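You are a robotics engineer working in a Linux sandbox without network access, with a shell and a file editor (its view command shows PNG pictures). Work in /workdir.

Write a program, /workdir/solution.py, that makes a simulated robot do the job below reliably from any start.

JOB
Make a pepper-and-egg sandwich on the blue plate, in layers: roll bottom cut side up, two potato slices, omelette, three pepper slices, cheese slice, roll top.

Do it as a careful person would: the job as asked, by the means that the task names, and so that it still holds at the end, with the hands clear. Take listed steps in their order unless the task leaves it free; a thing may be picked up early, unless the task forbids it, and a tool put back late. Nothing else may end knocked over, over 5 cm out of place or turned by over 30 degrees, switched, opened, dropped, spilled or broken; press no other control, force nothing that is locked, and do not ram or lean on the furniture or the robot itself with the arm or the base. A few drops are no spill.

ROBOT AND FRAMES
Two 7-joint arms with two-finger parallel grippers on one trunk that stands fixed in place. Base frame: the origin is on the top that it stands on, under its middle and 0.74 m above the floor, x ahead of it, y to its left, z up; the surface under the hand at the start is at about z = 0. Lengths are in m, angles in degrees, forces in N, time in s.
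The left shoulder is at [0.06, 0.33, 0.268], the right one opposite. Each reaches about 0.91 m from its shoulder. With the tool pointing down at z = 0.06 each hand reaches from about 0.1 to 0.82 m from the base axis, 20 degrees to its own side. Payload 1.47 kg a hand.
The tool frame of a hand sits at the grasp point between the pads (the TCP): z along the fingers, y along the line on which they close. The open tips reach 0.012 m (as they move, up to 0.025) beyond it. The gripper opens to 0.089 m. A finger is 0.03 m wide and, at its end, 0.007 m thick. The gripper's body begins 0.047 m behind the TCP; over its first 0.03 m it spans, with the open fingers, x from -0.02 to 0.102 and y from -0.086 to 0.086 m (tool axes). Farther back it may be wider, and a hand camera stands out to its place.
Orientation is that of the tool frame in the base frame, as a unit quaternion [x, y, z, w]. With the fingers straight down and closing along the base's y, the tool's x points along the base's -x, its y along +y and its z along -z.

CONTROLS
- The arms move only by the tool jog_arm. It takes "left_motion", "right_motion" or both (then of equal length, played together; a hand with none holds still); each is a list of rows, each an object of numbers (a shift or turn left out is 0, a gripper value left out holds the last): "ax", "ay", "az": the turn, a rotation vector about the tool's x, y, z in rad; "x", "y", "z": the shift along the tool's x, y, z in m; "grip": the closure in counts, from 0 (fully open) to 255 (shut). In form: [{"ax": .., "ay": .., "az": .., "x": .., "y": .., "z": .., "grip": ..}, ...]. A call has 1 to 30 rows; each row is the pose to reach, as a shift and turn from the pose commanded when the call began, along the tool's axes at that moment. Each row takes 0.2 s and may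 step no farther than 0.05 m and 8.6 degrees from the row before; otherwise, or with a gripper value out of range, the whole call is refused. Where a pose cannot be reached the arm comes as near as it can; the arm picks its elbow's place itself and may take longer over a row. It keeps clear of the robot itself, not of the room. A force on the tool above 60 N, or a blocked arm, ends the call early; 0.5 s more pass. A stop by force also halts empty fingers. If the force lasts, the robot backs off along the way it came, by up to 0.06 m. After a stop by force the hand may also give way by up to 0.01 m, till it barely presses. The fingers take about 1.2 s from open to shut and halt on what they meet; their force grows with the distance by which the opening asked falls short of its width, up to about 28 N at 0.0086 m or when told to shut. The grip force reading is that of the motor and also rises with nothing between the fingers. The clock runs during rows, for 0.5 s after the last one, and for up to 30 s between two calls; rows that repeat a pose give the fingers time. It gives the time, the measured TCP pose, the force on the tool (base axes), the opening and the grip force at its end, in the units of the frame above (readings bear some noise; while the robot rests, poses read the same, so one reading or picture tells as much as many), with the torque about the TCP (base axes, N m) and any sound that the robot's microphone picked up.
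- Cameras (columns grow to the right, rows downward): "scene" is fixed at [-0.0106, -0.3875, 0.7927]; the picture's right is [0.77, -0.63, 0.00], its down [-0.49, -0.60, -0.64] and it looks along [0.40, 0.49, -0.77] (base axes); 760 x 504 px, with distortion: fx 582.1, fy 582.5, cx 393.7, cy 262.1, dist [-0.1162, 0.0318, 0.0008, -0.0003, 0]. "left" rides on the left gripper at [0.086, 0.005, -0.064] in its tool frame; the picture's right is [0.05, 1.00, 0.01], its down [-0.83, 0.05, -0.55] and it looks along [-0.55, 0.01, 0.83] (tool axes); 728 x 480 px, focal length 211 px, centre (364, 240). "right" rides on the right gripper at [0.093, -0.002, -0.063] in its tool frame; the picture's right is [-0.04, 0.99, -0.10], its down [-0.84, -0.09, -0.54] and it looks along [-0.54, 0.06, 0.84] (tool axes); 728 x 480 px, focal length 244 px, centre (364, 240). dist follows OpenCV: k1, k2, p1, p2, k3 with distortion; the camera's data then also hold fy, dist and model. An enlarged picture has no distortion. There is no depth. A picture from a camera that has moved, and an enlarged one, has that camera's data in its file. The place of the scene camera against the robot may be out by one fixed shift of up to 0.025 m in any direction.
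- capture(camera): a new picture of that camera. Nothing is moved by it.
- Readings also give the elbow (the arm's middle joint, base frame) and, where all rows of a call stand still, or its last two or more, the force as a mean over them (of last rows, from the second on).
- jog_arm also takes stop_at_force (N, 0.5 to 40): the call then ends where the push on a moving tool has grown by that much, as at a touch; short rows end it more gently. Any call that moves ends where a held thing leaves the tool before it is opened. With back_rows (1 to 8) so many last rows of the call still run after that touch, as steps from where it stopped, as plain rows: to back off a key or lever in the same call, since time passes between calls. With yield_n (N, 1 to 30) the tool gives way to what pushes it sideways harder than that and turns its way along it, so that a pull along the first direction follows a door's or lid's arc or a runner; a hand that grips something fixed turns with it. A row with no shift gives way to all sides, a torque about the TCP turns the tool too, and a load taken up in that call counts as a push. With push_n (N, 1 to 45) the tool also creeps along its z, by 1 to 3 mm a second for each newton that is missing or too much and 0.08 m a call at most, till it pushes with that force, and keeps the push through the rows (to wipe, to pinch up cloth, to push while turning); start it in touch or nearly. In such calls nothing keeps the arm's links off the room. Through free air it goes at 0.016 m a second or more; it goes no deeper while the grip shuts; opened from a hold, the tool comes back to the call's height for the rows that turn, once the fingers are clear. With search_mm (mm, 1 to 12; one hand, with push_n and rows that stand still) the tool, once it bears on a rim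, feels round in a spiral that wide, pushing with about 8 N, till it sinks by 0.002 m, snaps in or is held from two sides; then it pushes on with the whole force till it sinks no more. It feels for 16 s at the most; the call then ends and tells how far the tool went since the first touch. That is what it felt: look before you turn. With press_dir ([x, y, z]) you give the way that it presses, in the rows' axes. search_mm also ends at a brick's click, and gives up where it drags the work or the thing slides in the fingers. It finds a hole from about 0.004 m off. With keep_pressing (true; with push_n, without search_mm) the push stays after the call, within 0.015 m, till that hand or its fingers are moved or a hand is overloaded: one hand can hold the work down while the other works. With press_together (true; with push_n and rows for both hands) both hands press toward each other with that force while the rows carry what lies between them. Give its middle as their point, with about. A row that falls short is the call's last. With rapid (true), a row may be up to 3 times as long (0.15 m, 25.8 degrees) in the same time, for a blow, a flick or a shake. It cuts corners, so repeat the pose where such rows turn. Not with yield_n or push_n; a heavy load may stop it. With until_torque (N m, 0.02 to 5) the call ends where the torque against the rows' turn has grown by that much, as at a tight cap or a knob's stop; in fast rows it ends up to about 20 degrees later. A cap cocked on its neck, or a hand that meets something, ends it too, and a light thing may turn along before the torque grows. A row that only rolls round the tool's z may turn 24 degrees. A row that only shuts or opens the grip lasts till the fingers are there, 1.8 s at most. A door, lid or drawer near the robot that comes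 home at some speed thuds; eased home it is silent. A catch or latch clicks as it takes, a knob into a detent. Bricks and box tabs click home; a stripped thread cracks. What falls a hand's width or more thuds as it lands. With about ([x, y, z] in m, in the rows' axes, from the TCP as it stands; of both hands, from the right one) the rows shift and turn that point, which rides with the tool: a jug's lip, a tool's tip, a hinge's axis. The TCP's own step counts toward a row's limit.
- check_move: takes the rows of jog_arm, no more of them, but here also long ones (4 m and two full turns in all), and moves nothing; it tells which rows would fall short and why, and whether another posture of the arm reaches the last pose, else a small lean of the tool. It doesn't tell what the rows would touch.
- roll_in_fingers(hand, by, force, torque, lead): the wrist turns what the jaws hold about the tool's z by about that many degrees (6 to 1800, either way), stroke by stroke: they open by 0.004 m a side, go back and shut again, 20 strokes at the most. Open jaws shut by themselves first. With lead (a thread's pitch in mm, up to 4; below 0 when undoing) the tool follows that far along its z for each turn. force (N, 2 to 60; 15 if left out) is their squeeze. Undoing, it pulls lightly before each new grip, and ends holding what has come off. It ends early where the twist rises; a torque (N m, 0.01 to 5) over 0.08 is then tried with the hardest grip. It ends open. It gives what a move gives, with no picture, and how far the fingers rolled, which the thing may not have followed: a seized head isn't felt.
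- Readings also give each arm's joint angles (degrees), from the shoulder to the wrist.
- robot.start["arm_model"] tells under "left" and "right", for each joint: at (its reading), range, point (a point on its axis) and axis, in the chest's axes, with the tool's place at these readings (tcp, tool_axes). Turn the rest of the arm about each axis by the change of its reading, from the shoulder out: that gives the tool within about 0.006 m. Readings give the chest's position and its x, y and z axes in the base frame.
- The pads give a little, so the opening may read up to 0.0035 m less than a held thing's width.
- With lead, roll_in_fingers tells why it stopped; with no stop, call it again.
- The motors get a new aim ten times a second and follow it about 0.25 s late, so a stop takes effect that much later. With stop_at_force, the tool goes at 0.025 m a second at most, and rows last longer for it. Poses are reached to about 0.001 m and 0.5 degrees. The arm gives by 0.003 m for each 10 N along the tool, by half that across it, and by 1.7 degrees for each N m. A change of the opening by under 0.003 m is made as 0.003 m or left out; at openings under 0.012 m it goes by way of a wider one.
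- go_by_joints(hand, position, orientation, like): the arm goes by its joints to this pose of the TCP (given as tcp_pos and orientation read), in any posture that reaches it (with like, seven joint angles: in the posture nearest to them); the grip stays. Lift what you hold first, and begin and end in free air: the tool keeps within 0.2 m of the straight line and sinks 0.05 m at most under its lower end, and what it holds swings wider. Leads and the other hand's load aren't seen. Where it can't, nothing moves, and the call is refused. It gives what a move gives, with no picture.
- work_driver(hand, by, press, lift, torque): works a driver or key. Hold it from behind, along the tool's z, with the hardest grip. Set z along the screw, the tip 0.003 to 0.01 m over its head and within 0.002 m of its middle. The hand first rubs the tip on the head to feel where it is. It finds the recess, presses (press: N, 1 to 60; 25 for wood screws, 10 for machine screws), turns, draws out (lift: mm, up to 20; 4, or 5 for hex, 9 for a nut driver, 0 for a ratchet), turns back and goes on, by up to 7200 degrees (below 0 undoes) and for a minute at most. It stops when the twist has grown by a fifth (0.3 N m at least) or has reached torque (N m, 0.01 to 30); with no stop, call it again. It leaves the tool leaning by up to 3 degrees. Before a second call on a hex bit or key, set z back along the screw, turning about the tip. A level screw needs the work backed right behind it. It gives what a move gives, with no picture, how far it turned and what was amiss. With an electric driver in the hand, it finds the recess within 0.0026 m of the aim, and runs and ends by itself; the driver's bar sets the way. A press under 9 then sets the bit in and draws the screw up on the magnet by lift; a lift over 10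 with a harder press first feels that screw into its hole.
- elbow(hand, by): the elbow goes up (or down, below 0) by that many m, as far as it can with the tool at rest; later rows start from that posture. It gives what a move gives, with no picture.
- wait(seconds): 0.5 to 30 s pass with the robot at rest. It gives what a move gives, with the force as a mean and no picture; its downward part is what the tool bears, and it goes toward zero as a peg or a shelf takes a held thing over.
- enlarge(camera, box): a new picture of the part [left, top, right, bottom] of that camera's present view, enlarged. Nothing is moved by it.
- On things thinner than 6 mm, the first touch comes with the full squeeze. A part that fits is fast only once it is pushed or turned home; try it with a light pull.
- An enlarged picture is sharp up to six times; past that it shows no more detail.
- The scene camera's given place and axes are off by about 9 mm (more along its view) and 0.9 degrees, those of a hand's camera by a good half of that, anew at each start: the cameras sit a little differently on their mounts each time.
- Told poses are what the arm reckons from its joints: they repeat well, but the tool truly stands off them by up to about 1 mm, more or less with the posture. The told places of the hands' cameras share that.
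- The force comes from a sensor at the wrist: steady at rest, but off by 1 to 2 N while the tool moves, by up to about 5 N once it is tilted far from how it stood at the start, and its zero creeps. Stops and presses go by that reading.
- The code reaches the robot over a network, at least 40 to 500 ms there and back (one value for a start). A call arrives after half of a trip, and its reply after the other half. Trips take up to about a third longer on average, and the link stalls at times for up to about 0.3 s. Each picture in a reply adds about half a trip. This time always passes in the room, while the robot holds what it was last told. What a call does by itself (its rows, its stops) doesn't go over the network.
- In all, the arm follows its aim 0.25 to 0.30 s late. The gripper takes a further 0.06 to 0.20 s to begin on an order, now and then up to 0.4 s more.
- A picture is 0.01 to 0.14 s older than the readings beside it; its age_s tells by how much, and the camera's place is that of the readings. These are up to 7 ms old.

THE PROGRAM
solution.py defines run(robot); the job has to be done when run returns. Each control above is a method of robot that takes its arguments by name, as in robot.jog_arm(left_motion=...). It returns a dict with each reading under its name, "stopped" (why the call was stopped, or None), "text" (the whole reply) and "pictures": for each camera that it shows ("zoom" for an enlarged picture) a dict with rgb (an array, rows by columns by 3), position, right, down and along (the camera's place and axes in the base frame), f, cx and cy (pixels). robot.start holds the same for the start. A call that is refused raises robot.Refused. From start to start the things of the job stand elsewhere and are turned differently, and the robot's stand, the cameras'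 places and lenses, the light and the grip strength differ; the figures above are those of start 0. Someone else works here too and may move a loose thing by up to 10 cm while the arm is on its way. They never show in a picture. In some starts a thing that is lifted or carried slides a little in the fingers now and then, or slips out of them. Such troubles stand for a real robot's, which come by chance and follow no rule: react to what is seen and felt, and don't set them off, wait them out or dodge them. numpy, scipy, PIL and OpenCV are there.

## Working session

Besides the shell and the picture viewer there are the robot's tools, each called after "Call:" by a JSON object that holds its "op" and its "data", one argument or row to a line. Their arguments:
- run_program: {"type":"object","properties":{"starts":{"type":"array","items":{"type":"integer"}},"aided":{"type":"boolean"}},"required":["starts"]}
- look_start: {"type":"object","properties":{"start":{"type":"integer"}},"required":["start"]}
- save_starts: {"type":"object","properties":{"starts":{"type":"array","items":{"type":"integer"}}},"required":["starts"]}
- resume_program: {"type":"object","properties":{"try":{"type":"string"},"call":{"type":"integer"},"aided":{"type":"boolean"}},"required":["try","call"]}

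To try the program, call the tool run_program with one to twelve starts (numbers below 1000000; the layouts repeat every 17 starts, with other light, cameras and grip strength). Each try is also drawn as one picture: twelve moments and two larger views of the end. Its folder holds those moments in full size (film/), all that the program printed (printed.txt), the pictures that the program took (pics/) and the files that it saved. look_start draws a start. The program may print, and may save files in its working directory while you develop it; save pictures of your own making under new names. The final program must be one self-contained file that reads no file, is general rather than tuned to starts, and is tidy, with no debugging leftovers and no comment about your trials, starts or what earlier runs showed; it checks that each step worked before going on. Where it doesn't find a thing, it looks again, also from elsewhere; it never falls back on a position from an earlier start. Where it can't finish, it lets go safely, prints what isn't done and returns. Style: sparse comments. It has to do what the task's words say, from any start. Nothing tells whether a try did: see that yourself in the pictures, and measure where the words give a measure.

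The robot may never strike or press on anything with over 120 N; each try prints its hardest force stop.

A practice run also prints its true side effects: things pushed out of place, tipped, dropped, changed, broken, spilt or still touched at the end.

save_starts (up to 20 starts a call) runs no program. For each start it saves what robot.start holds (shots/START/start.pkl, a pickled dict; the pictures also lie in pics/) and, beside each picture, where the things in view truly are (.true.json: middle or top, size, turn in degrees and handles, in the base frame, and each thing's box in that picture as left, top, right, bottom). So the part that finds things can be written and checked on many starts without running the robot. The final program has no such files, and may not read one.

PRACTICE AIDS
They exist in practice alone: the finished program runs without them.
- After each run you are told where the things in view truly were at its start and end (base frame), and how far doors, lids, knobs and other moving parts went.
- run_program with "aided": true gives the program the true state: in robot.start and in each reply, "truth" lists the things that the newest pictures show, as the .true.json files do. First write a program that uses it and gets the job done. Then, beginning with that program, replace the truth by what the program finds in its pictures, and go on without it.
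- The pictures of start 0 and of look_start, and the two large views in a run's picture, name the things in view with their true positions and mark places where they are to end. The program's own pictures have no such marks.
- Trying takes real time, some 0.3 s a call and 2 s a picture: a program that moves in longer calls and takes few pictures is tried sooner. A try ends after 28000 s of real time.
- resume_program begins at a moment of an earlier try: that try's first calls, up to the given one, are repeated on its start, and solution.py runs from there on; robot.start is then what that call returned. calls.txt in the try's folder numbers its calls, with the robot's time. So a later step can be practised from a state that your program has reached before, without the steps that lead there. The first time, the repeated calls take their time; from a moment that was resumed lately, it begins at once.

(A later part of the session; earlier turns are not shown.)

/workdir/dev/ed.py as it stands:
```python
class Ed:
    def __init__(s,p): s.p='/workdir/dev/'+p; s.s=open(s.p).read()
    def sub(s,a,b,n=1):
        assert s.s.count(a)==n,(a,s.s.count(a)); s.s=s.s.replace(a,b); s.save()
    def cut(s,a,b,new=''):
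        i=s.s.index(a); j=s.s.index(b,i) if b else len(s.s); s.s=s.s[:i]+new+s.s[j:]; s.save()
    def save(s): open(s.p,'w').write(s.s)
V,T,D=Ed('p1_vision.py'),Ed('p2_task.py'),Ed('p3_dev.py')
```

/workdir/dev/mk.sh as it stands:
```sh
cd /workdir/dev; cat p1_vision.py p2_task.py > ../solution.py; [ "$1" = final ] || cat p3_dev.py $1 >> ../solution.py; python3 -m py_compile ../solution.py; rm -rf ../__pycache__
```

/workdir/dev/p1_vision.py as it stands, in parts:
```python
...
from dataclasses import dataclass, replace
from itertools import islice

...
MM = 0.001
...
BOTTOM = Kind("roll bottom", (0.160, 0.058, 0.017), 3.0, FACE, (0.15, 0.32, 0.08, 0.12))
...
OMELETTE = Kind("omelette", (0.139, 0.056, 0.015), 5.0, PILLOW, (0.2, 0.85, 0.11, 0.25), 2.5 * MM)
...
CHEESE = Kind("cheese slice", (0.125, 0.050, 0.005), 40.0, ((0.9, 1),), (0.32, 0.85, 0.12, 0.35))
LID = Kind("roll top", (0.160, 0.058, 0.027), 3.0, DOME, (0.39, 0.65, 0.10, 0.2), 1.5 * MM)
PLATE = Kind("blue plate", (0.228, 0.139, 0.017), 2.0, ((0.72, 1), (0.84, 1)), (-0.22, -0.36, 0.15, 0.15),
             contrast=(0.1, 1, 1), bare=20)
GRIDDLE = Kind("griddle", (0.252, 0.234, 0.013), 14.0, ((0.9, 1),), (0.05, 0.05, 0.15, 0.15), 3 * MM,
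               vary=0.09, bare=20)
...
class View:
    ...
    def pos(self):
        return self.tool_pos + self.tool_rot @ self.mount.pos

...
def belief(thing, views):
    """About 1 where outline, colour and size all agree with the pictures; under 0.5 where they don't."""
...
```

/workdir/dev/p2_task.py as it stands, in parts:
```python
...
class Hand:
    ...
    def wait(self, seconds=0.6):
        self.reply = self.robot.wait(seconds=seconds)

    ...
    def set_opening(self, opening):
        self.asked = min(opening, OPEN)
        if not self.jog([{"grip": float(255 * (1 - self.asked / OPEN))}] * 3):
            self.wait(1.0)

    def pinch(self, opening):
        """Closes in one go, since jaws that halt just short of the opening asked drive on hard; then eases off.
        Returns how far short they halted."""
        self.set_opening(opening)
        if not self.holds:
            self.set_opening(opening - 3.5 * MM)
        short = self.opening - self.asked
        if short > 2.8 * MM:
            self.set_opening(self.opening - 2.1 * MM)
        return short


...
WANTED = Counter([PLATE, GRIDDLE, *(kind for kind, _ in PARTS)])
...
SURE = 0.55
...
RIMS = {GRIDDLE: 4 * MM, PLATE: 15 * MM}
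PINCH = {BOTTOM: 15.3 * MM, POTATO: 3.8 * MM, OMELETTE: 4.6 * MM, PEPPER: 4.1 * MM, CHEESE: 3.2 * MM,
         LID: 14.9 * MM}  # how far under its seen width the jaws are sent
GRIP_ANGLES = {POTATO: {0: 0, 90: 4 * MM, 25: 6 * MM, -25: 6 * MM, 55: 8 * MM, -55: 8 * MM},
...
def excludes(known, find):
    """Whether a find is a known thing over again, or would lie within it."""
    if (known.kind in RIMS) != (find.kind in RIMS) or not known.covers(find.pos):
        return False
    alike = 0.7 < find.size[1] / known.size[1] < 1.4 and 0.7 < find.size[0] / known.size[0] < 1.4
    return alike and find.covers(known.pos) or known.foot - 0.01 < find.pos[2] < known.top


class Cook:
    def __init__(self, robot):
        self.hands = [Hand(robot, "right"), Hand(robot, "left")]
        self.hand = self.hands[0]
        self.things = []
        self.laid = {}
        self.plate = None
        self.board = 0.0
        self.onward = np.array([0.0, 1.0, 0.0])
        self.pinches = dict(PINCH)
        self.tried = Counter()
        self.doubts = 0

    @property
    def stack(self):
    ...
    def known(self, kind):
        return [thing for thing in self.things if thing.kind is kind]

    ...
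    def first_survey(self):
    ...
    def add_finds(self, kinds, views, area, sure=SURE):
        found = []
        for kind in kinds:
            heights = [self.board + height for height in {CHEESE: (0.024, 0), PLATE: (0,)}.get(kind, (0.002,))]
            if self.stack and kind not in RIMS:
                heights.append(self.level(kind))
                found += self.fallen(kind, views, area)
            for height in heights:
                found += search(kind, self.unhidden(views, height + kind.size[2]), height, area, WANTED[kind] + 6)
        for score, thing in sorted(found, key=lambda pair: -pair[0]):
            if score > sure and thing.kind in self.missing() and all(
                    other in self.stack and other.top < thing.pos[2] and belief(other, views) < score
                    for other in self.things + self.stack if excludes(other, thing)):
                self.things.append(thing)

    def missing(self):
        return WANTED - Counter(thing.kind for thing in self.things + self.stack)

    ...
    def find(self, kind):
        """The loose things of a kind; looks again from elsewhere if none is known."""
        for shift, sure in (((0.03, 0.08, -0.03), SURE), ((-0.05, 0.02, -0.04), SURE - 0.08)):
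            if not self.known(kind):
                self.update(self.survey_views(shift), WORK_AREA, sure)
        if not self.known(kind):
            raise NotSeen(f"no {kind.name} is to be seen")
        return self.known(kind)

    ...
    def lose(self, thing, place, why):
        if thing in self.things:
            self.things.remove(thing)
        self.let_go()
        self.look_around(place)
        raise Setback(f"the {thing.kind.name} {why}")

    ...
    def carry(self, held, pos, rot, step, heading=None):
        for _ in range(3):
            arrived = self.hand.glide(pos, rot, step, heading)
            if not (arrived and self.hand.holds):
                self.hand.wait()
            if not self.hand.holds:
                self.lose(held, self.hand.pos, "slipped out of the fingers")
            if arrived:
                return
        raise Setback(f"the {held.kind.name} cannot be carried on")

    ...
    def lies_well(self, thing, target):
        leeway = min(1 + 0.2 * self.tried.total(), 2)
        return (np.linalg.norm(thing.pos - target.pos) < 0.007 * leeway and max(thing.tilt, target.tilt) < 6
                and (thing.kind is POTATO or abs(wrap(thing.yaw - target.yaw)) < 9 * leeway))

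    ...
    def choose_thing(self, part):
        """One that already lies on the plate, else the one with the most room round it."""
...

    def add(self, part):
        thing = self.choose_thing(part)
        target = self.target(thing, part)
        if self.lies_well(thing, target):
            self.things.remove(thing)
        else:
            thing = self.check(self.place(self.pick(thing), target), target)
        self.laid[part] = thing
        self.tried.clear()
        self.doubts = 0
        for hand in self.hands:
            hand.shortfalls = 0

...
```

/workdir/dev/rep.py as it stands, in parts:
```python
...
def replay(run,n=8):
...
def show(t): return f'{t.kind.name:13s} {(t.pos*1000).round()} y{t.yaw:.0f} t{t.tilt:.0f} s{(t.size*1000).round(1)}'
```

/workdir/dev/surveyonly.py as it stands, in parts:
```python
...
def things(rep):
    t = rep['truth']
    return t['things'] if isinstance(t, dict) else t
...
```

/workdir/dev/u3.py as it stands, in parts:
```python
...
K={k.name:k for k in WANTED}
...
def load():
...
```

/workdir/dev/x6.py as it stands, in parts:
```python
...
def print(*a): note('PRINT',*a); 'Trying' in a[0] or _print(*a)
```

```bash
cd /workdir/dev; cat > u4.py <<'E'
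from u3 import *
import warnings; warnings.simplefilter('ignore')
np.set_printoptions(precision=2)
raw={};nw={};npl={}
for start,d,T in load():
    best={}
    for u in T:
        cs=[c for c in d['cands'] if c['u'] is u and c['true']]
        if cs: best[u]=max(cs,key=lambda c:c['score'])
    pl=[c for u,c in best.items() if u.kind is PLATE][0]
    for u,c in best.items():
        for h in (slice(0,4),slice(4,8)):
            t=np.nanmedian(c['tints'][h],axis=0)
            if np.isnan(t[0]): continue
            raw.setdefault(u.kind.name,[]).append(t); nw.setdefault(u.kind.name,[]).append(t-np.median(d['white'][h],axis=0)); npl.setdefault(u.kind.name,[]).append(t-np.nanmedian(pl['tints'][h],axis=0))
for nm,D in (('raw',raw),('white',nw),('plate',npl)):
    print(nm)
    for k,v in D.items():
        v=np.array(v); print(f'  {k:14s}',K[k].tint,'mean',np.nanmean(v,0),'sd',np.nanstd(v,0),'red',np.nanpercentile(v[:,1],[0,100]),'yel',np.nanpercentile(v[:,2],[0,100]))
E
python3 u4.py
```

```text
raw
  roll bottom    (0.15, 0.32, 0.08, 0.12) mean [5.01 0.16 0.3 ] sd [0.18 0.05 0.07] red [-0.    0.34] yel [0.15 0.51]
  potato slice   (0.24, 0.58, 0.1, 0.17) mean [4.81 0.24 0.57] sd [0.14 0.06 0.12] red [-0.06  0.43] yel [-0.05  0.94]
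  omelette       (0.2, 0.85, 0.11, 0.25) mean [4.87 0.22 0.83] sd [0.12 0.06 0.18] red [0.04 0.38] yel [0.37 1.32]
  pepper slice   (1.25, 0.75, 0.25, 0.35) mean [4.2  1.24 0.74] sd [0.15 0.17 0.29] red [0.52 1.83] yel [0.19 1.53]
  cheese slice   (0.32, 0.85, 0.12, 0.35) mean [4.93 0.34 0.75] sd [0.16 0.07 0.22] red [0.12 0.55] yel [0.19 1.51]
  roll top       (0.39, 0.65, 0.1, 0.2) mean [4.68 0.38 0.65] sd [0.16 0.06 0.17] red [0.2  0.57] yel [0.3  1.28]
  blue plate     (-0.22, -0.36, 0.15, 0.15) mean [ 4.54 -0.16 -0.32] sd [0.12 0.06 0.06] red [-0.49 -0.02] yel [-0.48 -0.17]
  griddle        (0.05, 0.05, 0.15, 0.15) mean [3.66 0.19 0.24] sd [0.16 0.05 0.07] red [0.1  0.28] yel [0.09 0.36]
white
  roll bottom    (0.15, 0.32, 0.08, 0.12) mean [0.3  0.   0.12] sd [0.24 0.05 0.09] red [-0.17  0.11] yel [-0.24  0.35]
  potato slice   (0.24, 0.58, 0.1, 0.17) mean [0.1  0.09 0.39] sd [0.24 0.05 0.12] red [-0.09  0.23] yel [-0.12  0.7 ]
  omelette       (0.2, 0.85, 0.11, 0.25) mean [0.17 0.07 0.65] sd [0.23 0.05 0.17] red [-0.13  0.21] yel [0.16 1.11]
  pepper slice   (1.25, 0.75, 0.25, 0.35) mean [-0.5   1.09  0.56] sd [0.25 0.16 0.29] red [0.42 1.73] yel [-0.2  1.3]
  cheese slice   (0.32, 0.85, 0.12, 0.35) mean [0.22 0.18 0.57] sd [0.21 0.07 0.21] red [-0.02  0.4 ] yel [-0.06  1.37]
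  roll top       (0.39, 0.65, 0.1, 0.2) mean [-0.02  0.23  0.47] sd [0.21 0.06 0.16] red [0.03 0.36] yel [-0.02  0.99]
  blue plate     (-0.22, -0.36, 0.15, 0.15) mean [-0.16 -0.31 -0.5 ] sd [0.22 0.07 0.09] red [-0.51 -0.17] yel [-0.89 -0.33]
  griddle        (0.05, 0.05, 0.15, 0.15) mean [-1.08  0.05  0.08] sd [0.25 0.05 0.07] red [-0.05  0.15] yel [-0.06  0.28]
plate
  roll bottom    (0.15, 0.32, 0.08, 0.12) mean [0.46 0.31 0.62] sd [0.17 0.06 0.08] red [0.19 0.57] yel [0.44 0.86]
  potato slice   (0.24, 0.58, 0.1, 0.17) mean [0.27 0.4  0.89] sd [0.15 0.07 0.12] red [0.17 0.69] yel [0.36 1.27]
  omelette       (0.2, 0.85, 0.11, 0.25) mean [0.33 0.38 1.15] sd [0.13 0.07 0.18] red [0.24 0.63] yel [0.63 1.63]
  pepper slice   (1.25, 0.75, 0.25, 0.35) mean [-0.34  1.4   1.06] sd [0.16 0.18 0.3 ] red [0.75 2.02] yel [0.54 1.87]
  cheese slice   (0.32, 0.85, 0.12, 0.35) mean [0.38 0.49 1.07] sd [0.15 0.08 0.23] red [0.31 0.83] yel [0.49 1.94]
  roll top       (0.39, 0.65, 0.1, 0.2) mean [0.14 0.54 0.98] sd [0.15 0.07 0.17] red [0.39 0.8 ] yel [0.64 1.67]
  blue plate     (-0.22, -0.36, 0.15, 0.15) mean [0. 0. 0.] sd [0. 0. 0.] red [0. 0.] yel [0. 0.]
  griddle        (0.05, 0.05, 0.15, 0.15) mean [-0.83  0.35  0.55] sd [0.18 0.05 0.08] red [0.24 0.45] yel [0.4  0.69]
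```

```bash
cd /workdir/runs; ls 054_start459745; grep -rl "not set down" --include=*.txt . | head -20; echo; grep -h "slipped" 0{33,35,42,49,51,53,54}_*/printed.txt | sort | uniq -c; python3 -c "import scipy; print(scipy.__version__)"; cat 054_start459745/printed.txt
```

```text
calls.txt
film
film.png
pics
printed.txt
solution.py

      3 Trying again: the cheese slice slipped out of the fingers.
      1 Trying again: the pepper slice slipped out of the fingers.
      1 Trying again: the potato slice slipped out of the fingers.
      3 Trying again: the roll bottom slipped out of the fingers.
      3 Trying again: the roll top slipped out of the fingers.
1.16.1
Trying again: the roll top slipped out of the fingers.
Trying again: the roll top has something in the fingers' way.
```

```bash
cd /workdir/dev; diff <(cat p1_vision.py p2_task.py) final_051.txt && echo same; python3 - <<'E'
from ed import *
T.sub('''    def pinch(self, opening):
        """Closes in one go, since jaws that halt just short of the opening asked drive on hard; then eases off.
        Returns how far short they halted."""
        self.set_opening(opening)
        if not self.holds:
            self.set_opening(opening - 3.5 * MM)
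''','''    def close_to(self, opening):
        """Closes and waits till the jaws are at rest."""
        self.set_opening(opening)
        for _ in range(5):
            before = self.opening
            self.wait(0.5)
            if abs(self.opening - before) < 0.6 * MM:
                break

    def pinch(self, opening):
        """Closes in one go, since jaws that halt just short of the opening asked drive on hard; then eases off.
        Returns how far short they halted."""
        self.close_to(opening)
        if not self.holds:
            self.close_to(opening - 3.5 * MM)
''')
T.sub('''class Cook:
''','''def likeliest(merits, missing):
    """Of the finds, those that agree with each other and have the most merit together."""
    ranked = sorted(merits, key=merits.get, reverse=True)
    rivals = [{better, worse} for better, worse in combinations(ranked, 2) if excludes(better, worse)]
    choices = [[]]
    for first in ranked:
        chosen = [first]
        for thing in ranked:
            if (thing is not first and sum(other.kind is thing.kind for other in chosen) < missing[thing.kind]
                    and not any({thing, other} in rivals for other in chosen)):
                chosen.append(thing)
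        choices.append(chosen)
    return max(choices, key=lambda chosen: sum(map(merits.get, chosen)))


class Cook:
''')
T.cut('''        for score, thing in sorted(found, key=lambda pair: -pair[0]):
''','''    def missing(self):''','''        missing = self.missing()
        merits = {thing: score - sure for score, thing in found if score > sure and thing.kind in missing and all(
            other in self.stack and other.top < thing.pos[2] and belief(other, views) < score
            for other in self.things + self.stack if excludes(other, thing))}
        self.things += likeliest(merits, missing)

''')
V.sub('from itertools import islice','from itertools import combinations, islice')
T.sub('''        """The loose things of a kind; looks again from elsewhere if none is known."""
        for shift, sure in (((0.03, 0.08, -0.03), SURE), ((-0.05, 0.02, -0.04), SURE - 0.08)):
            if not self.known(kind):
''','''        """The loose things of a kind; if none is known, all food is sorted out anew from elsewhere."""
        for shift, sure in (((0.03, 0.08, -0.03), SURE), ((-0.05, 0.02, -0.04), SURE - 0.08)):
            if not self.known(kind):
                self.things = [thing for thing in self.things if thing.kind in RIMS]
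''')
T.sub('''        self.tried = Counter()
        self.doubts = 0
''','''        self.tried = Counter()
        self.doubts = 0
        self.slipped = False
''')
T.sub('''            if not self.hand.holds:
                self.lose(held, self.hand.pos, "slipped''','''            if not self.hand.holds:
                self.slipped = True
                self.lose(held, self.hand.pos, "slipped''')
T.sub('''    def add(self, part):
        thing = self.choose_thing(part)
        target = self.target(thing, part)
        if self.lies_well(thing, target):
            self.things.remove(thing)
        else:
''','''    def add(self, part):
        """Lays the part, unless it already lies well and did not fall there."""
        thing = self.choose_thing(part)
        target = self.target(thing, part)
        if self.lies_well(thing, target) and not self.slipped:
            self.things.remove(thing)
        else:
            self.slipped = False
''')
E
cat > u5.py <<'E'
from u3 import *
import time
bad=0;t0=time.time()
for start,d,T in load():
    C={c['t']:c for c in d['cands']}
    for drop in (None,BOTTOM,LID,OMELETTE,CHEESE):
        m={t:c['score']-SURE for t,c in C.items() if c['score']>SURE and not (c['on'] and drop and c['on']==drop.name)}
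        ch=likeliest(m,WANTED)
        w=[(t.kind.name,C[t]['on'],round(C[t]['score'],2)) for t in ch if not C[t]['true'] and t.kind is not GRIDDLE]
        if drop is None and (w or len(ch)!=11): print('FULL',start,len(ch),w)
        elif any(x[1] for x in w): print(start,drop.name,w)
print(time.time()-t0)
E
python3 u5.py
```

```text
same
800897 omelette [('omelette', 'roll bottom', np.float64(0.8))]
2.251340627670288
```

```bash
cd /workdir/dev; python3 - <<'E'
from ed import *
T.sub('BOTTOM: 15.3 * MM','BOTTOM: 15.7 * MM')
T.sub('LID: 14.9 * MM','LID: 15.5 * MM')
E
bash mk.sh; cat > u6.py <<'E'
from rep import *
c,V=replay('054_start800897'); t0=time.time(); c.first_survey(); print(time.time()-t0)
for t in c.things: print(show(t))
E
python3 u6.py; cat layers.py | head -40; cat n.sh
```

```text
9.554701089859009
blue plate    [374. -43.  12.] y109 t1 s[229.2 140.2  17. ]
omelette      [ 352. -291.   15.] y118 t0 s[139.   57.4  15. ]
pepper slice  [ 451. -227.   12.] y85 t0 s[62.1 19.5  9. ]
pepper slice  [ 389. -216.   12.] y63 t0 s[62.  19.9  9. ]
pepper slice  [ 509. -232.   13.] y130 t0 s[61.6 19.5  9. ]
potato slice  [ 441. -332.   14.] y132 t0 s[59.8 43.6 11. ]
roll bottom   [490. 315.  11.] y37 t14 s[159.5  58.9  17. ]
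cheese slice  [290. 180.  29.] y0 t0 s[124.4  50.6   5. ]
roll top      [227.  -1.  14.] y102 t14 s[158.7  57.9  27. ]
potato slice  [ 510. -335.   14.] y37 t0 s[60.2 42.6 11. ]
griddle       [ 430. -276.    9.] y12 t0 s[264.7 218.3  13. ]
import sys,glob,cv2,json,numpy as np
cols=[]
for d in sorted(glob.glob('/workdir/runs/'+sys.argv[1])):
    fs=sorted(glob.glob(d+'/pics/*.png'),key=lambda f:int(f.split('/')[-1].split('_')[0]))
    extra=dict(a.split('=') for a in sys.argv[2:]).get(d.split('start')[-1],'0,0').split(',')
    ims=[]
    for k in (-25-int(extra[0]),-9-int(extra[1]),-1):
        im=cv2.imread(fs[k])[70:330,234:494]; im=(255*(im/255.)**0.7).astype(np.uint8)
        im=cv2.resize(im,(190,190),interpolation=cv2.INTER_AREA); ims.append(im)
    cv2.putText(ims[0],d.split('start')[-1],(4,16),0,.55,(255,255,255),2); cols.append(np.vstack(ims)); print(d[-3:],len(fs),end='; ')
cv2.imwrite('/workdir/dev/o.png',np.hstack(cols))
# usage: n.sh run pattern [after] [before]
grep -v '^    b' /workdir/runs/$1/notes.txt | grep -E -A${3:-0} -B${4:-0} "$2" | grep -v '^--' | sed 's/ slice//; s/stopped in row//' | cut -c1-165
```

Call:
{"op": "run_program", "data": {
  "starts": [800897,459745,73421]
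}}

```text
start 800897: the program ran to its end; ended at 516 s after 274 calls; force stops 0; side effects: sub roll bottom broken; picture: runs/063_start800897/film.png
truly, at the start (base frame, m): roll bottom middle [0.49, 0.315, 0.011], turned 37.0 degrees; potato slice middle [0.441, -0.333, 0.013], turned -48.0 degrees; potato slice middle [0.51, -0.335, 0.013], turned -142.0 degrees; omelette middle [0.352, -0.291, 0.015], turned 119.0 degrees; roasted pepper slice middle [0.39, -0.217, 0.011], turned -117.0 degrees; roasted pepper slice middle [0.451, -0.228, 0.011], turned -94.0 degrees; roasted pepper slice middle [0.51, -0.233, 0.011], turned -50.0 degrees; cheese slice middle [0.29, 0.18, 0.029], turned 0.0 degrees; roll top middle [0.227, -0.001, 0.013], turned 102.0 degrees; blue oval plate middle [0.374, -0.043, 0.011], turned -71.0 degrees; black griddle middle [0.421, -0.277, 0.01], turned 101.0 degrees; beech cutting board middle [0.394, -0.045, -0.003], turned -85.0 degrees; cheddar block middle [0.29, 0.183, 0.015], turned 160.0 degrees
truly, at the end (base frame, m): roll bottom middle [0.374, -0.041, 0.016], turned 109.0 degrees; potato slice middle [0.389, -0.075, 0.031], turned -160.0 degrees; omelette middle [0.377, -0.04, 0.044], turned 108.0 degrees; roasted pepper slice middle [0.387, -0.073, 0.055], turned -161.0 degrees; roasted pepper slice middle [0.366, -0.005, 0.056], turned 19.0 degrees; roasted pepper slice middle [0.377, -0.039, 0.055], turned 19.0 degrees; cheese slice middle [0.377, -0.04, 0.062], turned 109.0 degrees; roll top middle [0.376, -0.039, 0.078], turned 109.0 degrees; blue oval plate middle [0.374, -0.043, 0.011], turned -71.0 degrees; black griddle middle [0.421, -0.278, 0.01], turned 101.0 degrees; beech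 cutting board middle [0.394, -0.045, -0.003], turned -85.0 degrees; cheddar block middle [0.29, 0.183, 0.015], turned 160.0 degrees
Trying again: the roll bottom slipped out of the fingers.

start 459745: the program ran to its end; ended at 490 s after 260 calls; force stops 0; side effects: none; picture: runs/063_start459745/film.png
truly, at the start (base frame, m): roll bottom middle [0.436, 0.239, 0.012], turned -35.0 degrees; potato slice middle [0.343, -0.29, 0.013], turned -120.0 degrees; potato slice middle [0.41, -0.312, 0.013], turned -22.0 degrees; omelette middle [0.253, -0.256, 0.015], turned 89.0 degrees; roasted pepper slice middle [0.319, -0.198, 0.012], turned -82.0 degrees; roasted pepper slice middle [0.367, -0.191, 0.012], turned 112.0 degrees; roasted pepper slice middle [0.418, -0.155, 0.012], turned 105.0 degrees; cheese slice middle [0.229, 0.207, 0.03], turned 113.0 degrees; roll top middle [0.317, 0.23, 0.017], turned 98.0 degrees; blue oval plate middle [0.283, 0.022, 0.012], turned -102.0 degrees; black griddle middle [0.322, -0.243, 0.01], turned 97.0 degrees; cheddar block middle [0.224, 0.208, 0.015], turned 107.0 degrees; beech cutting board middle [0.312, -0.016, -0.002], turned -88.0 degrees
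truly, at the end (base frame, m): roll bottom middle [0.284, 0.021, 0.017], turned -101.0 degrees; potato slice middle [0.276, -0.012, 0.031], turned -100.0 degrees; omelette middle [0.285, 0.022, 0.044], turned 78.0 degrees; roasted pepper slice middle [0.282, 0.021, 0.057], turned 168.0 degrees; roasted pepper slice middle [0.29, 0.056, 0.057], turned 169.0 degrees; roasted pepper slice middle [0.275, -0.014, 0.056], turned -13.0 degrees; cheese slice middle [0.282, 0.021, 0.064], turned -102.0 degrees; roll top middle [0.283, 0.02, 0.08], turned 79.0 degrees; blue oval plate middle [0.283, 0.022, 0.012], turned -102.0 degrees; black griddle middle [0.322, -0.243, 0.01], turned 97.0 degrees; cheddar block middle [0.224, 0.208, 0.015], turned 107.0 degrees; beech cutting board middle [0.312, -0.016, -0.002], turned -88.0 degrees

start 73421: the program ran to its end; ended at 504 s after 276 calls; force stops 0; side effects: none; picture: runs/063_start73421/film.png
truly, at the start (base frame, m): roll bottom middle [0.471, 0.027, 0.011], turned -93.0 degrees; potato slice middle [0.421, -0.306, 0.012], turned 12.0 degrees; potato slice middle [0.504, -0.287, 0.012], turned -14.0 degrees; omelette middle [0.327, -0.256, 0.014], turned -88.0 degrees; roasted pepper slice middle [0.369, -0.179, 0.011], turned -43.0 degrees; roasted pepper slice middle [0.432, -0.179, 0.011], turned -68.0 degrees; roasted pepper slice middle [0.475, -0.165, 0.011], turned 138.0 degrees; cheese slice middle [0.232, 0.188, 0.027], turned 111.0 degrees; roll top middle [0.316, 0.263, 0.016], turned -35.0 degrees; blue oval plate middle [0.34, -0.004, 0.011], turned -79.0 degrees; black griddle middle [0.397, -0.254, 0.009], turned 101.0 degrees; cheddar block middle [0.228, 0.187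, 0.013], turned -84.0 degrees; beech cutting board middle [0.38, -0.036, -0.003], turned -82.0 degrees
truly, at the end (base frame, m): roll bottom middle [0.341, -0.004, 0.016], turned -78.0 degrees; potato slice middle [0.348, -0.039, 0.029], turned -77.0 degrees; omelette middle [0.342, -0.005, 0.042], turned -78.0 degrees; roasted pepper slice middle [0.335, 0.032, 0.054], turned 12.0 degrees; roasted pepper slice middle [0.347, -0.039, 0.054], turned 10.0 degrees; roasted pepper slice middle [0.34, -0.003, 0.054], turned -168.0 degrees; cheese slice middle [0.34, -0.004, 0.061], turned 101.0 degrees; roll top middle [0.339, -0.005, 0.077], turned -79.0 degrees; blue oval plate middle [0.34, -0.004, 0.011], turned -79.0 degrees; black griddle middle [0.397, -0.254, 0.009], turned 101.0 degrees; cheddar block middle [0.228, 0.187, 0.013], turned -84.0 degrees; beech cutting board middle [0.38, -0.036, -0.003], turned -82.0 degrees
Trying again: the potato slice has something in the fingers' way.
```

```bash
cd /workdir/dev; grep -v '^    b' ../runs/063_start800897/notes.txt | head -40 | cut -c1-170; for r in 459745 73421 800897; do echo $r; grep -E "close|pinch" ../runs/063_start$r/notes.txt | sed -n '1,3p;$p' | cut -c1-120;  grep -E "close" ../runs/063_start$r/notes.txt | tail -2; done; cat x11.py; cat x10.py
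```

```text
update [0, 1, 2, 3, 4, 5, 6, 7]
GRIP left (0, 0) merit 12.0 gaps 14.0 lean -0
  #8 confirm b0.92 v1.0 d[-0.1 0.3 0.0] roll bottom [490.3 315.2 9.7] y37 t14 s[160.7 58.9]
  feel True left [-0.3 0.6 3.4] t104.8 [489.9 317.2 18.9] w72.9/72.9 g0.4 Fz0.3
  #9 confirm b0.90 v1.0 d[0.3 -0.1 0.1] roll bottom [490.7 315.3 9.8] y37 t14 s[160.8 59.0]
  pinch 43.2 0.001592718946577927 t109.7 [490.3 320.3 28.4] w44.8/43.2 g5.1 Fz3.3 left [  14   15  -16  136   35   33 -175]
  STOP stopped in row 8 (left hand): the held thing left the tool; the commanded p t111.8 [490.0 319.4 91.3] w43.7/43.2 g0.0 Fz-0.7
update [10, 11, 12]
PRINT Trying again: the roll bottom slipped out of the fingers.
GRIP left (0, 0) merit 9.5 gaps 14.0 lean -0
  #13 confirm b0.92 v1.0 d[0.4 0.0 -0.0] roll bottom [483.2 325.3 7.8] y34 t13 s[160.5 55.1]
  feel True left [-0.7 0.6 4.3] t144.6 [482.3 327.4 18.9] w69.6/69.4 g0.3 Fz0.5
  #14 confirm b0.90 v1.0 d[0.2 0.1 -0.1] roll bottom [483.3 325.5 7.7] y34 t13 s[160.7 55.0]
  pinch 39.5 -0.0010446710121125025 t154.2 [482.7 329.7 26.4] w38.5/39.5 g2.7 Fz0.8 left [   5   14   -8  138   30   31 -174]
  carry [0.5 -0.2 -0.6] t156.5 [483.2 329.5 91.3] w38.5/39.5 g2.7 Fz-1.2
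  carry [-1.7 0.3 0.1] t162.2 [371.8 -42.7 91.4] w38.5/39.5 g2.6 Fz-1.3
  #15 is_gone b0.97 v0.7 d[0.7 -0.3 0.4] blue plate [373.6 -42.3 11.2] y109 t1 s[229.2 140.6]
  carry [-0.4 0.0 -0.0] t164.9 [373.1 -43.0 42.9] w38.5/39.5 g2.7 Fz-1.0
  feel True left [0.1 -0.2 8.3] t167.4 [373.6 -43.2 35.2] w38.5/39.5 g3.0 Fz-0.7
  #16 check b0.57 v1.0 d[2.2 -3.6 0.2] roll bottom [376.4 -39.9 15.0] y109 t1 s[160.3 55.4]
GRIP right (0, 0) merit 6.9 gaps 10.4 lean -0
  #17 confirm b0.85 v1.0 d[-0.3 -1.0 -0.2] potato slice [441.4 -332.2 13.2] y131 t0 s[59.5 42.8]
  feel True left [-0.2 0.4 3.0] t194.6 [442.6 -330.6 29.5] w54.0/54.0 g0.3 Fz0.6
  #18 confirm b0.82 v0.9 d[-0.4 0.1 -0.2] potato slice [441.6 -332.5 12.9] y131 t0 s[59.4 43.1]
    close t200.2 [442.8 -330.9 32.9] w42.5/40.4 g6.3 Fz-0.4
  pinch 39.4 0.0031268258240554556 t200.2 [442.8 -330.9 32.9] w42.5/40.4 g6.3 Fz-0.4 right [  -2    7    2  147    0   26 -131]
  carry [-0.2 0.4 0.3] t202.1 [442.6 -330.5 79.3] w42.5/40.4 g5.5 Fz-0.6
  carry [-0.7 -0.5 0.8] t206.6 [364.1 -6.3 80.1] w42.5/40.4 g5.7 Fz-0.7
  #19 is_gone b0.87 v0.7 d[0.3 -0.6 0.3] blue plate [374.0 -42.6 11.1] y109 t1 s[229.2 140.7]
  carry [0.1 -0.2 -0.7] t208.5 [364.9 -6.0 57.0] w42.5/40.4 g6.3 Fz-0.3
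  feel True left [0.5 0.5 8.3] t211.0 [365.3 -5.3 50.0] w42.5/40.4 g5.7 Fz-0.1
  #20 check b0.72 v1.0 d[-1.5 -0.8 -0.6] potato slice [366.5 -6.6 28.4] y109 t0 s[59.7 43.6]
GRIP right (90, -0.009) merit 3.3 gaps 12.0 lean -0
  #21 confirm b0.77 v1.0 d[1.4 -0.3 -0.1] potato slice [510.6 -334.8 12.8] y36 t0 s[60.0 42.5]
  feel True left [0.1 0.1 3.3] t231.2 [506.2 -326.8 25.2] w72.9/72.3 g0.2 Fz0.1
  #22 confirm b0.77 v1.0 d[-0.2 -0.5 -0.1] potato slice [510.7 -335.3 12.7] y37 t0 s[60.0 42.5]
    close t236.6 [505.9 -326.7 30.6] w59.9/57.8 g6.4 Fz-0.1
  pinch 56.4 0.0035023106351756844 t236.6 [505.9 -326.7 30.6] w59.9/57.8 g6.4 Fz-0.1 right [   1   16    0  134   -1   30 -125]
  carry [0.6 -0.2 -0.0] t238.5 [506.5 -326.9 77.1] w59.9/57.8 g6.1 Fz-0.7
  carry [-0.2 0.8 0.1] t242.4 [385.1 -65.5 77.2] w59.9/57.8 g5.4 Fz-0.6
459745
  pinch 42.9 0.002296514322630047 t106.0 [436.4 237.5 31.4] w45.2/42.9 g6.1 Fz4.5 left [ 20   7  -6 147   0  25 -21]
  pinch 43.2 0.00200727028199639 t149.2 [402.4 -308.3 33.7] w45.2/43.2 g7.3 Fz0.7 right [  13    0   -9  155    0   24 -
  pinch 43.3 0.0019081612016292326 t187.8 [342.1 -290.3 33.3] w45.2/43.3 g6.9 Fz0.9 right [  2  -9   6 166   2  23 -52]
  pinch 42.1 0.0015568668597325322 t457.1 [317.3 229.2 29.8] w43.7/42.1 g5.9 Fz4.7 left [  6 -10  18 167   9  23 -67]
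    close t277.8 [365.6 -190.2 34.8] w17.9/15.8 g6.5 Fz0.2
73421
  pinch 43.4 0.002051968769235246 t109.9 [471.9 26.7 30.3] w45.5/43.4 g5.3 Fz3.7 left [ 32  25   5 119  -3  35 -54]
  pinch 39.7 0.002304941096006853 t149.9 [421.3 -306.9 32.3] w42.0/39.7 g4.3 Fz-0.1 right [-11   4  15 151  -2  25  -5]
  pinch 39.3 0.002169026687133188 t226.9 [467.2 -298.3 32.2] w41.5/39.3 g5.3 Fz0.7 right [   2   11    3  142   -1   28 
  pinch 42.7 0.001976319019140617 t471.1 [315.7 262.2 27.8] w44.7/42.7 g4.6 Fz3.4 left [ -8 -13  28 170  13  22 -27]
    close t265.6 [328.3 -255.4 31.4] w56.3/53.9 g7.0 Fz-0.3
    close t300.3 [367.2 -178.7 33.3] w19.7/17.6 g7.7 Fz0.3
800897
  pinch 43.2 0.001592718946577927 t109.7 [490.3 320.3 28.4] w44.8/43.2 g5.1 Fz3.3 left [  14   15  -16  136   35   33 -1
  pinch 39.5 -0.0010446710121125025 t154.2 [482.7 329.7 26.4] w38.5/39.5 g2.7 Fz0.8 left [   5   14   -8  138   30   31 
    close t200.2 [442.8 -330.9 32.9] w42.5/40.4 g6.3 Fz-0.4
  pinch 42.1 0.0015816004405782152 t483.5 [224.9 -1.7 25.6] w43.7/42.1 g4.4 Fz0.4 left [ 30   7  35 151 -44  24  27]
    close t236.6 [505.9 -326.7 30.6] w59.9/57.8 g6.4 Fz-0.1
    close t305.8 [451.4 -226.5 33.8] w18.1/16.0 g9.0 Fz-0.4

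# pinch shaping experiment
import random
REC=[]; NOW={}
Hand.look=_look; refit=_refit; Cook.update=[c.cell_contents for c in Cook.update.__closure__ if c.cell_contents.__name__=='update'][0]
S={'one':[0,0,0],'k2':[1.5]*2+[0,0],'k3':[1.5]*3+[0,0],'k4':[1.5]*4+[0,0],'k5':[1.5]*5+[0,0]}
class Done(Exception): pass
def pinch(self,opening):
    A=opening/MM; g=lambda w:{'grip':255*(1-w/88.7)}; F=None; rnd=random.Random(int(self.reply['time']*100))
    def rd(): return (self.reply['time'],round(self.opening/MM-A,2),self.squeeze,bool(self.reply['stopped']))
    names=[n for _ in range(24) for n in rnd.sample(list(S),len(S))]
    for name in names:
        self.jog([g(A+29)]*3); t=self.reply['time']
        self.jog([g(A+d) for d in S[name]]); q=[rd()]; self.wait(0.5); q.append(rd())
        hunt=any(x[3] for x in q) or q[-1][1]<0.3 or abs(q[0][1]-q[1][1])>1.3
        if hunt: self.wait(2.5); q.append(rd())
        REC.append(dict(NOW,name=name,A=A,t=t,q=q,hunt=hunt))
        if not hunt: F=q[-1][2]; A+=0.9*(q[-1][1]-1.45)
        else: A-=np.clip(((F or 4)-q[-1][2])/0.6+1.45-q[-1][1],0.3,4)
        if A<22: break
    self.set_opening(0.072); raise Done
Hand.pinch=pinch
def run(robot):
    cook=Cook(robot); cook.first_survey()
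    try:
        for kind in (LID,BOTTOM):
            NOW.update(kind=kind.name)
            for _ in range(4):
                try: cook.pick(cook.find(kind)[0])
                except Setback: cook.let_go()
                except Done: cook.let_go(); break
    finally: pickle.dump(REC,open('rec.pkl','wb'))
    raise SystemError('probe')

# pinch depth experiment
REC=[]; CUR=[None]
Hand.look=_look; refit=_refit; Cook.update=Cook.update.__closure__[1].cell_contents if Cook.update.__closure__[1].cell_contents.__name__=='update' else Cook.update.__closure__[0].cell_contents
def rec(s,tag):
    if CUR[0] is not None and s.asked<CUR[0]['asked']+1e-4: CUR[0]['seq'].append((tag,s.reply['time'],round(s.opening*1000,1),s.squeeze,(s.reply['stopped'] or '')[:60],round(s.pos[2]*1000)))
wrapm(Hand,'jog',lambda s,r,rows,**k:rec(s,'g' if 'grip' in rows[0] else 'f' if k else 'm'))
wrapm(Hand,'wait',lambda s,r,*a:rec(s,'w'))
Hand.holds=property(lambda s:s.asked<OPEN and s.asked<0.056 and (s.squeeze>0.55 or s.opening>s.asked+1.0*MM))
def pinch(self,opening):
    CUR[0]=dict(NOW,asked=opening,seq=[],hand=self.side); REC.append(CUR[0])
    self.set_opening(opening)
    for _ in range(6):
        before=self.opening; self.wait(0.5)
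        if abs(self.opening-before)<0.5*MM: break
    return 0
Hand.pinch=pinch
NOW={}
def run(robot):
    cook=Cook(robot); cook.first_survey(); dead=set()
    try:
        for depths,reps in (((11,10,9,8,7),4),((12,13),3)):
            for kind in (LID,BOTTOM):
                for d in depths*reps:
                    if kind in dead: continue
                    NOW.update(kind=kind.name,depth=d); cook.pinches[kind]=d*MM; CUR[0]=None
                    try:
                        held=cook.pick(cook.find(kind)[0]); h=cook.hand; origin=h.pos,h.rot
                        cook.bring(held,*cook.tool_pose(held,cook.target(held,0)))
                        cook.things.append(cook.lay(held,*origin)); cook.tried.clear(); CUR[0]['end']='ok'
                    except Setback as e:
                        if CUR[0]: CUR[0]['end']=str(e)
                        CUR[0]=None; cook.let_go()
                    except NotSeen: dead.add(kind)
    finally: pickle.dump(REC,open('rec.pkl','wb'))
    raise SystemExit
```

```bash
cd /workdir; sed -n 36,62p runs/063_start800897/calls.txt | cut -c1-220; ls runs/063_start800897/pics | sed -n 12,24p | tr '\n' ' '; cat > solution.py <<'E'
def run(robot):
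    print(robot.start["text"][:900])
    raise SystemError("probe")
E
```

```text
36 101.5 s jog_arm
37 104.8 s jog_arm
38 105.9 s jog_arm
39 106.0 s capture
40 108.6 s jog_arm
41 109.7 s wait
42 111.8 s jog_arm
43 113.1 s wait
44 114.8 s jog_arm
45 116.9 s jog_arm
46 118.6 s jog_arm
47 118.7 s capture
48 122.7 s jog_arm
49 122.8 s capture
50 126.8 s jog_arm
51 126.9 s capture
52 127.5 s check_move
53 131.6 s jog_arm
54 135.7 s jog_arm
55 137.4 s jog_arm
56 137.5 s capture
57 139.7 s jog_arm
58 141.2 s jog_arm
59 144.6 s jog_arm
60 145.7 s jog_arm
61 145.8 s capture
62 148.5 s jog_arm
012_right.png 015_right.json 015_right.png 018_right.json 018_right.png 022_right.json 022_right.png 029_left.json 029_left.png 032_left.json 032_left.png 035_left.json 035_left.png 
```

Call:
{"op": "resume_program", "data": {
  "try": "063_start800897",
  "call": 41,
  "aided": true
}}

```text
start 800897: the program crashed; ended at 110 s after 0 calls; force stops 0; side effects: sub roll bottom is still touched; picture: runs/064_start800897/film.png
truly, at the start (base frame, m): roll bottom middle [0.49, 0.315, 0.011], turned 37.0 degrees; potato slice middle [0.441, -0.333, 0.013], turned -48.0 degrees; potato slice middle [0.51, -0.335, 0.013], turned -142.0 degrees; omelette middle [0.352, -0.291, 0.015], turned 119.0 degrees; roasted pepper slice middle [0.39, -0.217, 0.011], turned -117.0 degrees; roasted pepper slice middle [0.451, -0.228, 0.011], turned -94.0 degrees; roasted pepper slice middle [0.51, -0.233, 0.011], turned -50.0 degrees; cheese slice middle [0.29, 0.18, 0.029], turned 0.0 degrees; roll top middle [0.227, -0.001, 0.013], turned 102.0 degrees; blue oval plate middle [0.374, -0.043, 0.011], turned -71.0 degrees; black griddle middle [0.421, -0.277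, 0.01], turned 101.0 degrees; beech cutting board middle [0.394, -0.045, -0.003], turned -85.0 degrees; cheddar block middle [0.29, 0.183, 0.015], turned 160.0 degrees
truly, at the end (base frame, m): roll bottom middle [0.491, 0.316, 0.01], turned 37.0 degrees; potato slice middle [0.441, -0.333, 0.013], turned -48.0 degrees; potato slice middle [0.51, -0.335, 0.013], turned -142.0 degrees; omelette middle [0.352, -0.291, 0.015], turned 119.0 degrees; roasted pepper slice middle [0.39, -0.217, 0.011], turned -117.0 degrees; roasted pepper slice middle [0.451, -0.228, 0.011], turned -94.0 degrees; roasted pepper slice middle [0.51, -0.233, 0.011], turned -50.0 degrees; cheese slice middle [0.29, 0.18, 0.029], turned 0.0 degrees; roll top middle [0.227, -0.001, 0.013], turned 102.0 degrees; blue oval plate middle [0.374, -0.043, 0.011], turned -71.0 degrees; cheddar block middle [0.29, 0.183, 0.015], turned 160.0 degrees; napkin middle [0.23, -0.624, 0.008], its own corners [[0.275, -0.591, -0.008], [0.331, -0.661, -0.008], [0.235, -0.692, -0.008], [0.137, -0.508, -0.008]], 33% lying open; beech cutting board middle [0.394, -0.045, -0.003], turned -85.0 degrees; black griddle middle [0.421, -0.277, 0.01], turned 101.0 degrees
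time: 109.7
left_tcp_pos: [0.4903, 0.3204, 0.0283]
left_orientation: [-0.319, 0.94, -0.119, -0.026]
left_force: [0.6, 1.5, 3.3]
left_mean force: [0.53, 1.52, 3.34]
left_torque: [0.02, -0.01, 0.01]
left_gripper_width: 0.0448
left_gripper_force: 5.4
left_joint angles: [13.8, 15.4, -16.0, 136.2, 35.1, 32.8, -174.6]
left_elbow: [0.186, 0.3142, 0.537]
right_tcp_pos: [0.3298, -0.5398, 0.2697]
right_orientation: [0.819, 0.574, 0.001, -0.001]
right_force: [-0.3, 0.3, -0.2]
right_mean force: [-0.14, 0.22, -0.28]
right_torque: [-0.04, -0.05, 0.0]
right_gripper_width: 0.0888
right_gripper_force: 0.1
right_joint angles: [-27.2, -26.8, -9.1, 135.2, -4.1, 71.3, -104.1]
right_elbow: [-0.02, -0.298, 0.553]
chest position: [0.0001, -0.0001, 0.2681]
chest axes: [[1.0, 0.0, 0.0001], [0.0, 1.0, 0.0], [-0.0001, 0.0, 1.0]]
Traceback (most recent call last):
  File "solution.py", line 3, in run
    raise SystemError("probe")
SystemError: probe
```

Call:
{"op": "resume_program", "data": {
  "try": "063_start800897",
  "call": 43,
  "aided": true
}}

```text
start 800897: the program crashed; ended at 113 s after 0 calls; force stops 0; side effects: sub roll bottom broken; picture: runs/065_start800897/film.png
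truly, at the start (base frame, m): roll bottom middle [0.49, 0.315, 0.011], turned 37.0 degrees; potato slice middle [0.441, -0.333, 0.013], turned -48.0 degrees; potato slice middle [0.51, -0.335, 0.013], turned -142.0 degrees; omelette middle [0.352, -0.291, 0.015], turned 119.0 degrees; roasted pepper slice middle [0.39, -0.217, 0.011], turned -117.0 degrees; roasted pepper slice middle [0.451, -0.228, 0.011], turned -94.0 degrees; roasted pepper slice middle [0.51, -0.233, 0.011], turned -50.0 degrees; cheese slice middle [0.29, 0.18, 0.029], turned 0.0 degrees; roll top middle [0.227, -0.001, 0.013], turned 102.0 degrees; blue oval plate middle [0.374, -0.043, 0.011], turned -71.0 degrees; black griddle middle [0.421, -0.277, 0.01], turned 101.0 degrees; beech cutting board middle [0.394, -0.045, -0.003], turned -85.0 degrees; cheddar block middle [0.29, 0.183, 0.015], turned 160.0 degrees
truly, at the end (base frame, m): roll bottom middle [0.483, 0.325, 0.008], turned 34.0 degrees; omelette middle [0.352, -0.291, 0.015], turned 119.0 degrees; roasted pepper slice middle [0.39, -0.217, 0.011], turned -117.0 degrees; cheese slice middle [0.29, 0.18, 0.029], turned 0.0 degrees; blue oval plate middle [0.374, -0.043, 0.011], turned -71.0 degrees; cheddar block middle [0.29, 0.183, 0.015], turned 160.0 degrees; napkin middle [0.23, -0.624, 0.008], its own corners [[0.275, -0.591, -0.008], [0.331, -0.661, -0.008], [0.235, -0.692, -0.008], [0.137, -0.508, -0.008]], 33% lying open; black griddle middle [0.421, -0.278, 0.01], turned 101.0 degrees; beech cutting board middle [0.394, -0.045, -0.003], turned -85.0 degrees
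time: 113.1
left_tcp_pos: [0.4899, 0.3195, 0.0912]
left_orientation: [-0.318, 0.94, -0.119, -0.031]
left_force: [0.0, -0.3, -0.7]
left_mean force: [-0.05, -0.27, -0.67]
left_torque: [0.03, 0.0, 0.01]
left_gripper_width: 0.0433
left_gripper_force: 0.0
left_joint angles: [14.7, 5.9, -18.6, 135.6, 24.7, 41.4, -165.3]
left_elbow: [0.141, 0.3262, 0.554]
right_tcp_pos: [0.3298, -0.5397, 0.2697]
right_orientation: [0.819, 0.574, 0.001, -0.001]
right_force: [0.0, 0.3, -0.2]
right_mean force: [-0.08, 0.25, -0.3]
right_torque: [-0.04, -0.02, 0.0]
right_gripper_width: 0.0888
right_gripper_force: 0.1
right_joint angles: [-27.2, -26.8, -9.1, 135.2, -4.1, 71.3, -104.1]
right_elbow: [-0.02, -0.298, 0.553]
chest position: [0.0001, -0.0001, 0.2681]
chest axes: [[1.0, 0.0, 0.0], [0.0, 1.0, 0.0], [0.0, 0.0, 1.0]]
Traceback (most recent call last):
  File "solution.py", line 3, in run
    raise SystemError("probe")
SystemError: probe
```

```bash
cd /workdir; python3 - <<'E'
import cv2,numpy as np,glob
fs=[f'runs/063_start800897/pics/{n:03d}_left.png' for n in (39,61)]
import os
print(sorted(os.listdir('runs/063_start800897/pics'))[24:50])
E
```

```text
['039_left.json', '039_left.png', '048_left.json', '048_left.png', '054_left.json', '054_left.png', '064_left.json', '064_left.png', '067_left.json', '067_left.png', '069_left.json', '069_left.png', '075_left.json', '075_left.png', '081_left.json', '081_left.png', '092_left.json', '092_left.png', '101_left.json', '101_left.png', '109_right.json', '109_right.png', '114_right.json', '114_right.png', '121_right.json', '121_right.png']
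```

```bash
cd /workdir/dev; bash mk.sh; for i in 1 2 3 4 5 6 7 8 9; do echo "== x$i: $(grep -m1 '#' x$i.py | cut -c1-100) $(wc -l < x$i.py)"; done; ls -d ../runs/05[5-9]* ../runs/06[0-2]* | xargs -n1 basename | tr '\n' ' '; ls ../runs/*/rec.pkl | cut -d/ -f3 | tr '\n' ' '; cat rec2.py | head -30
```

```text
== x1:  23
== x2:  1
== x3:  16
== x4:  2
== x5:  18
== x6:  20
== x7:  9
== x8:  10
== x9: # forced shortfalls 14
055_start459745 056_start459745 057_start459745 058_start459745 059_start459745 060_start29 060_start39 060_start459745 060_start47 060_start64 060_start67 060_start68 060_start73421 061_start459745 062_start29 062_start39 062_start45 062_start459745 062_start47 062_start73421 060_start29 060_start39 060_start459745 060_start47 060_start64 060_start67 060_start68 060_start73421 062_start29 062_start39 062_start45 062_start459745 062_start47 062_start73421 import glob,pickle,sys,numpy as np
f=glob.glob(f'/workdir/runs/{sys.argv[1]}/rec.pkl')[0]
R=pickle.load(open(f,'rb'))
for n,r in enumerate(R):
    a=r['asked']*1000; q=r['seq']
    odd=lambda x:abs(x[2]-x[3]/3-a)>1.8 or (x[4] and x[0]!='f')
    if r['kind'].endswith(sys.argv[2]) and (any(map(odd,q)) or r.get('end')!='ok' or len(sys.argv)>3): print(n,f'{a:.1f}',' '.join(f"{x[0]}{x[2]-a:+.1f}/{x[3]}{'!' if x[4] and x[0]!='f' else ''}" for x in q[:8]),'' if r.get('end')=='ok' else 'D')
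```

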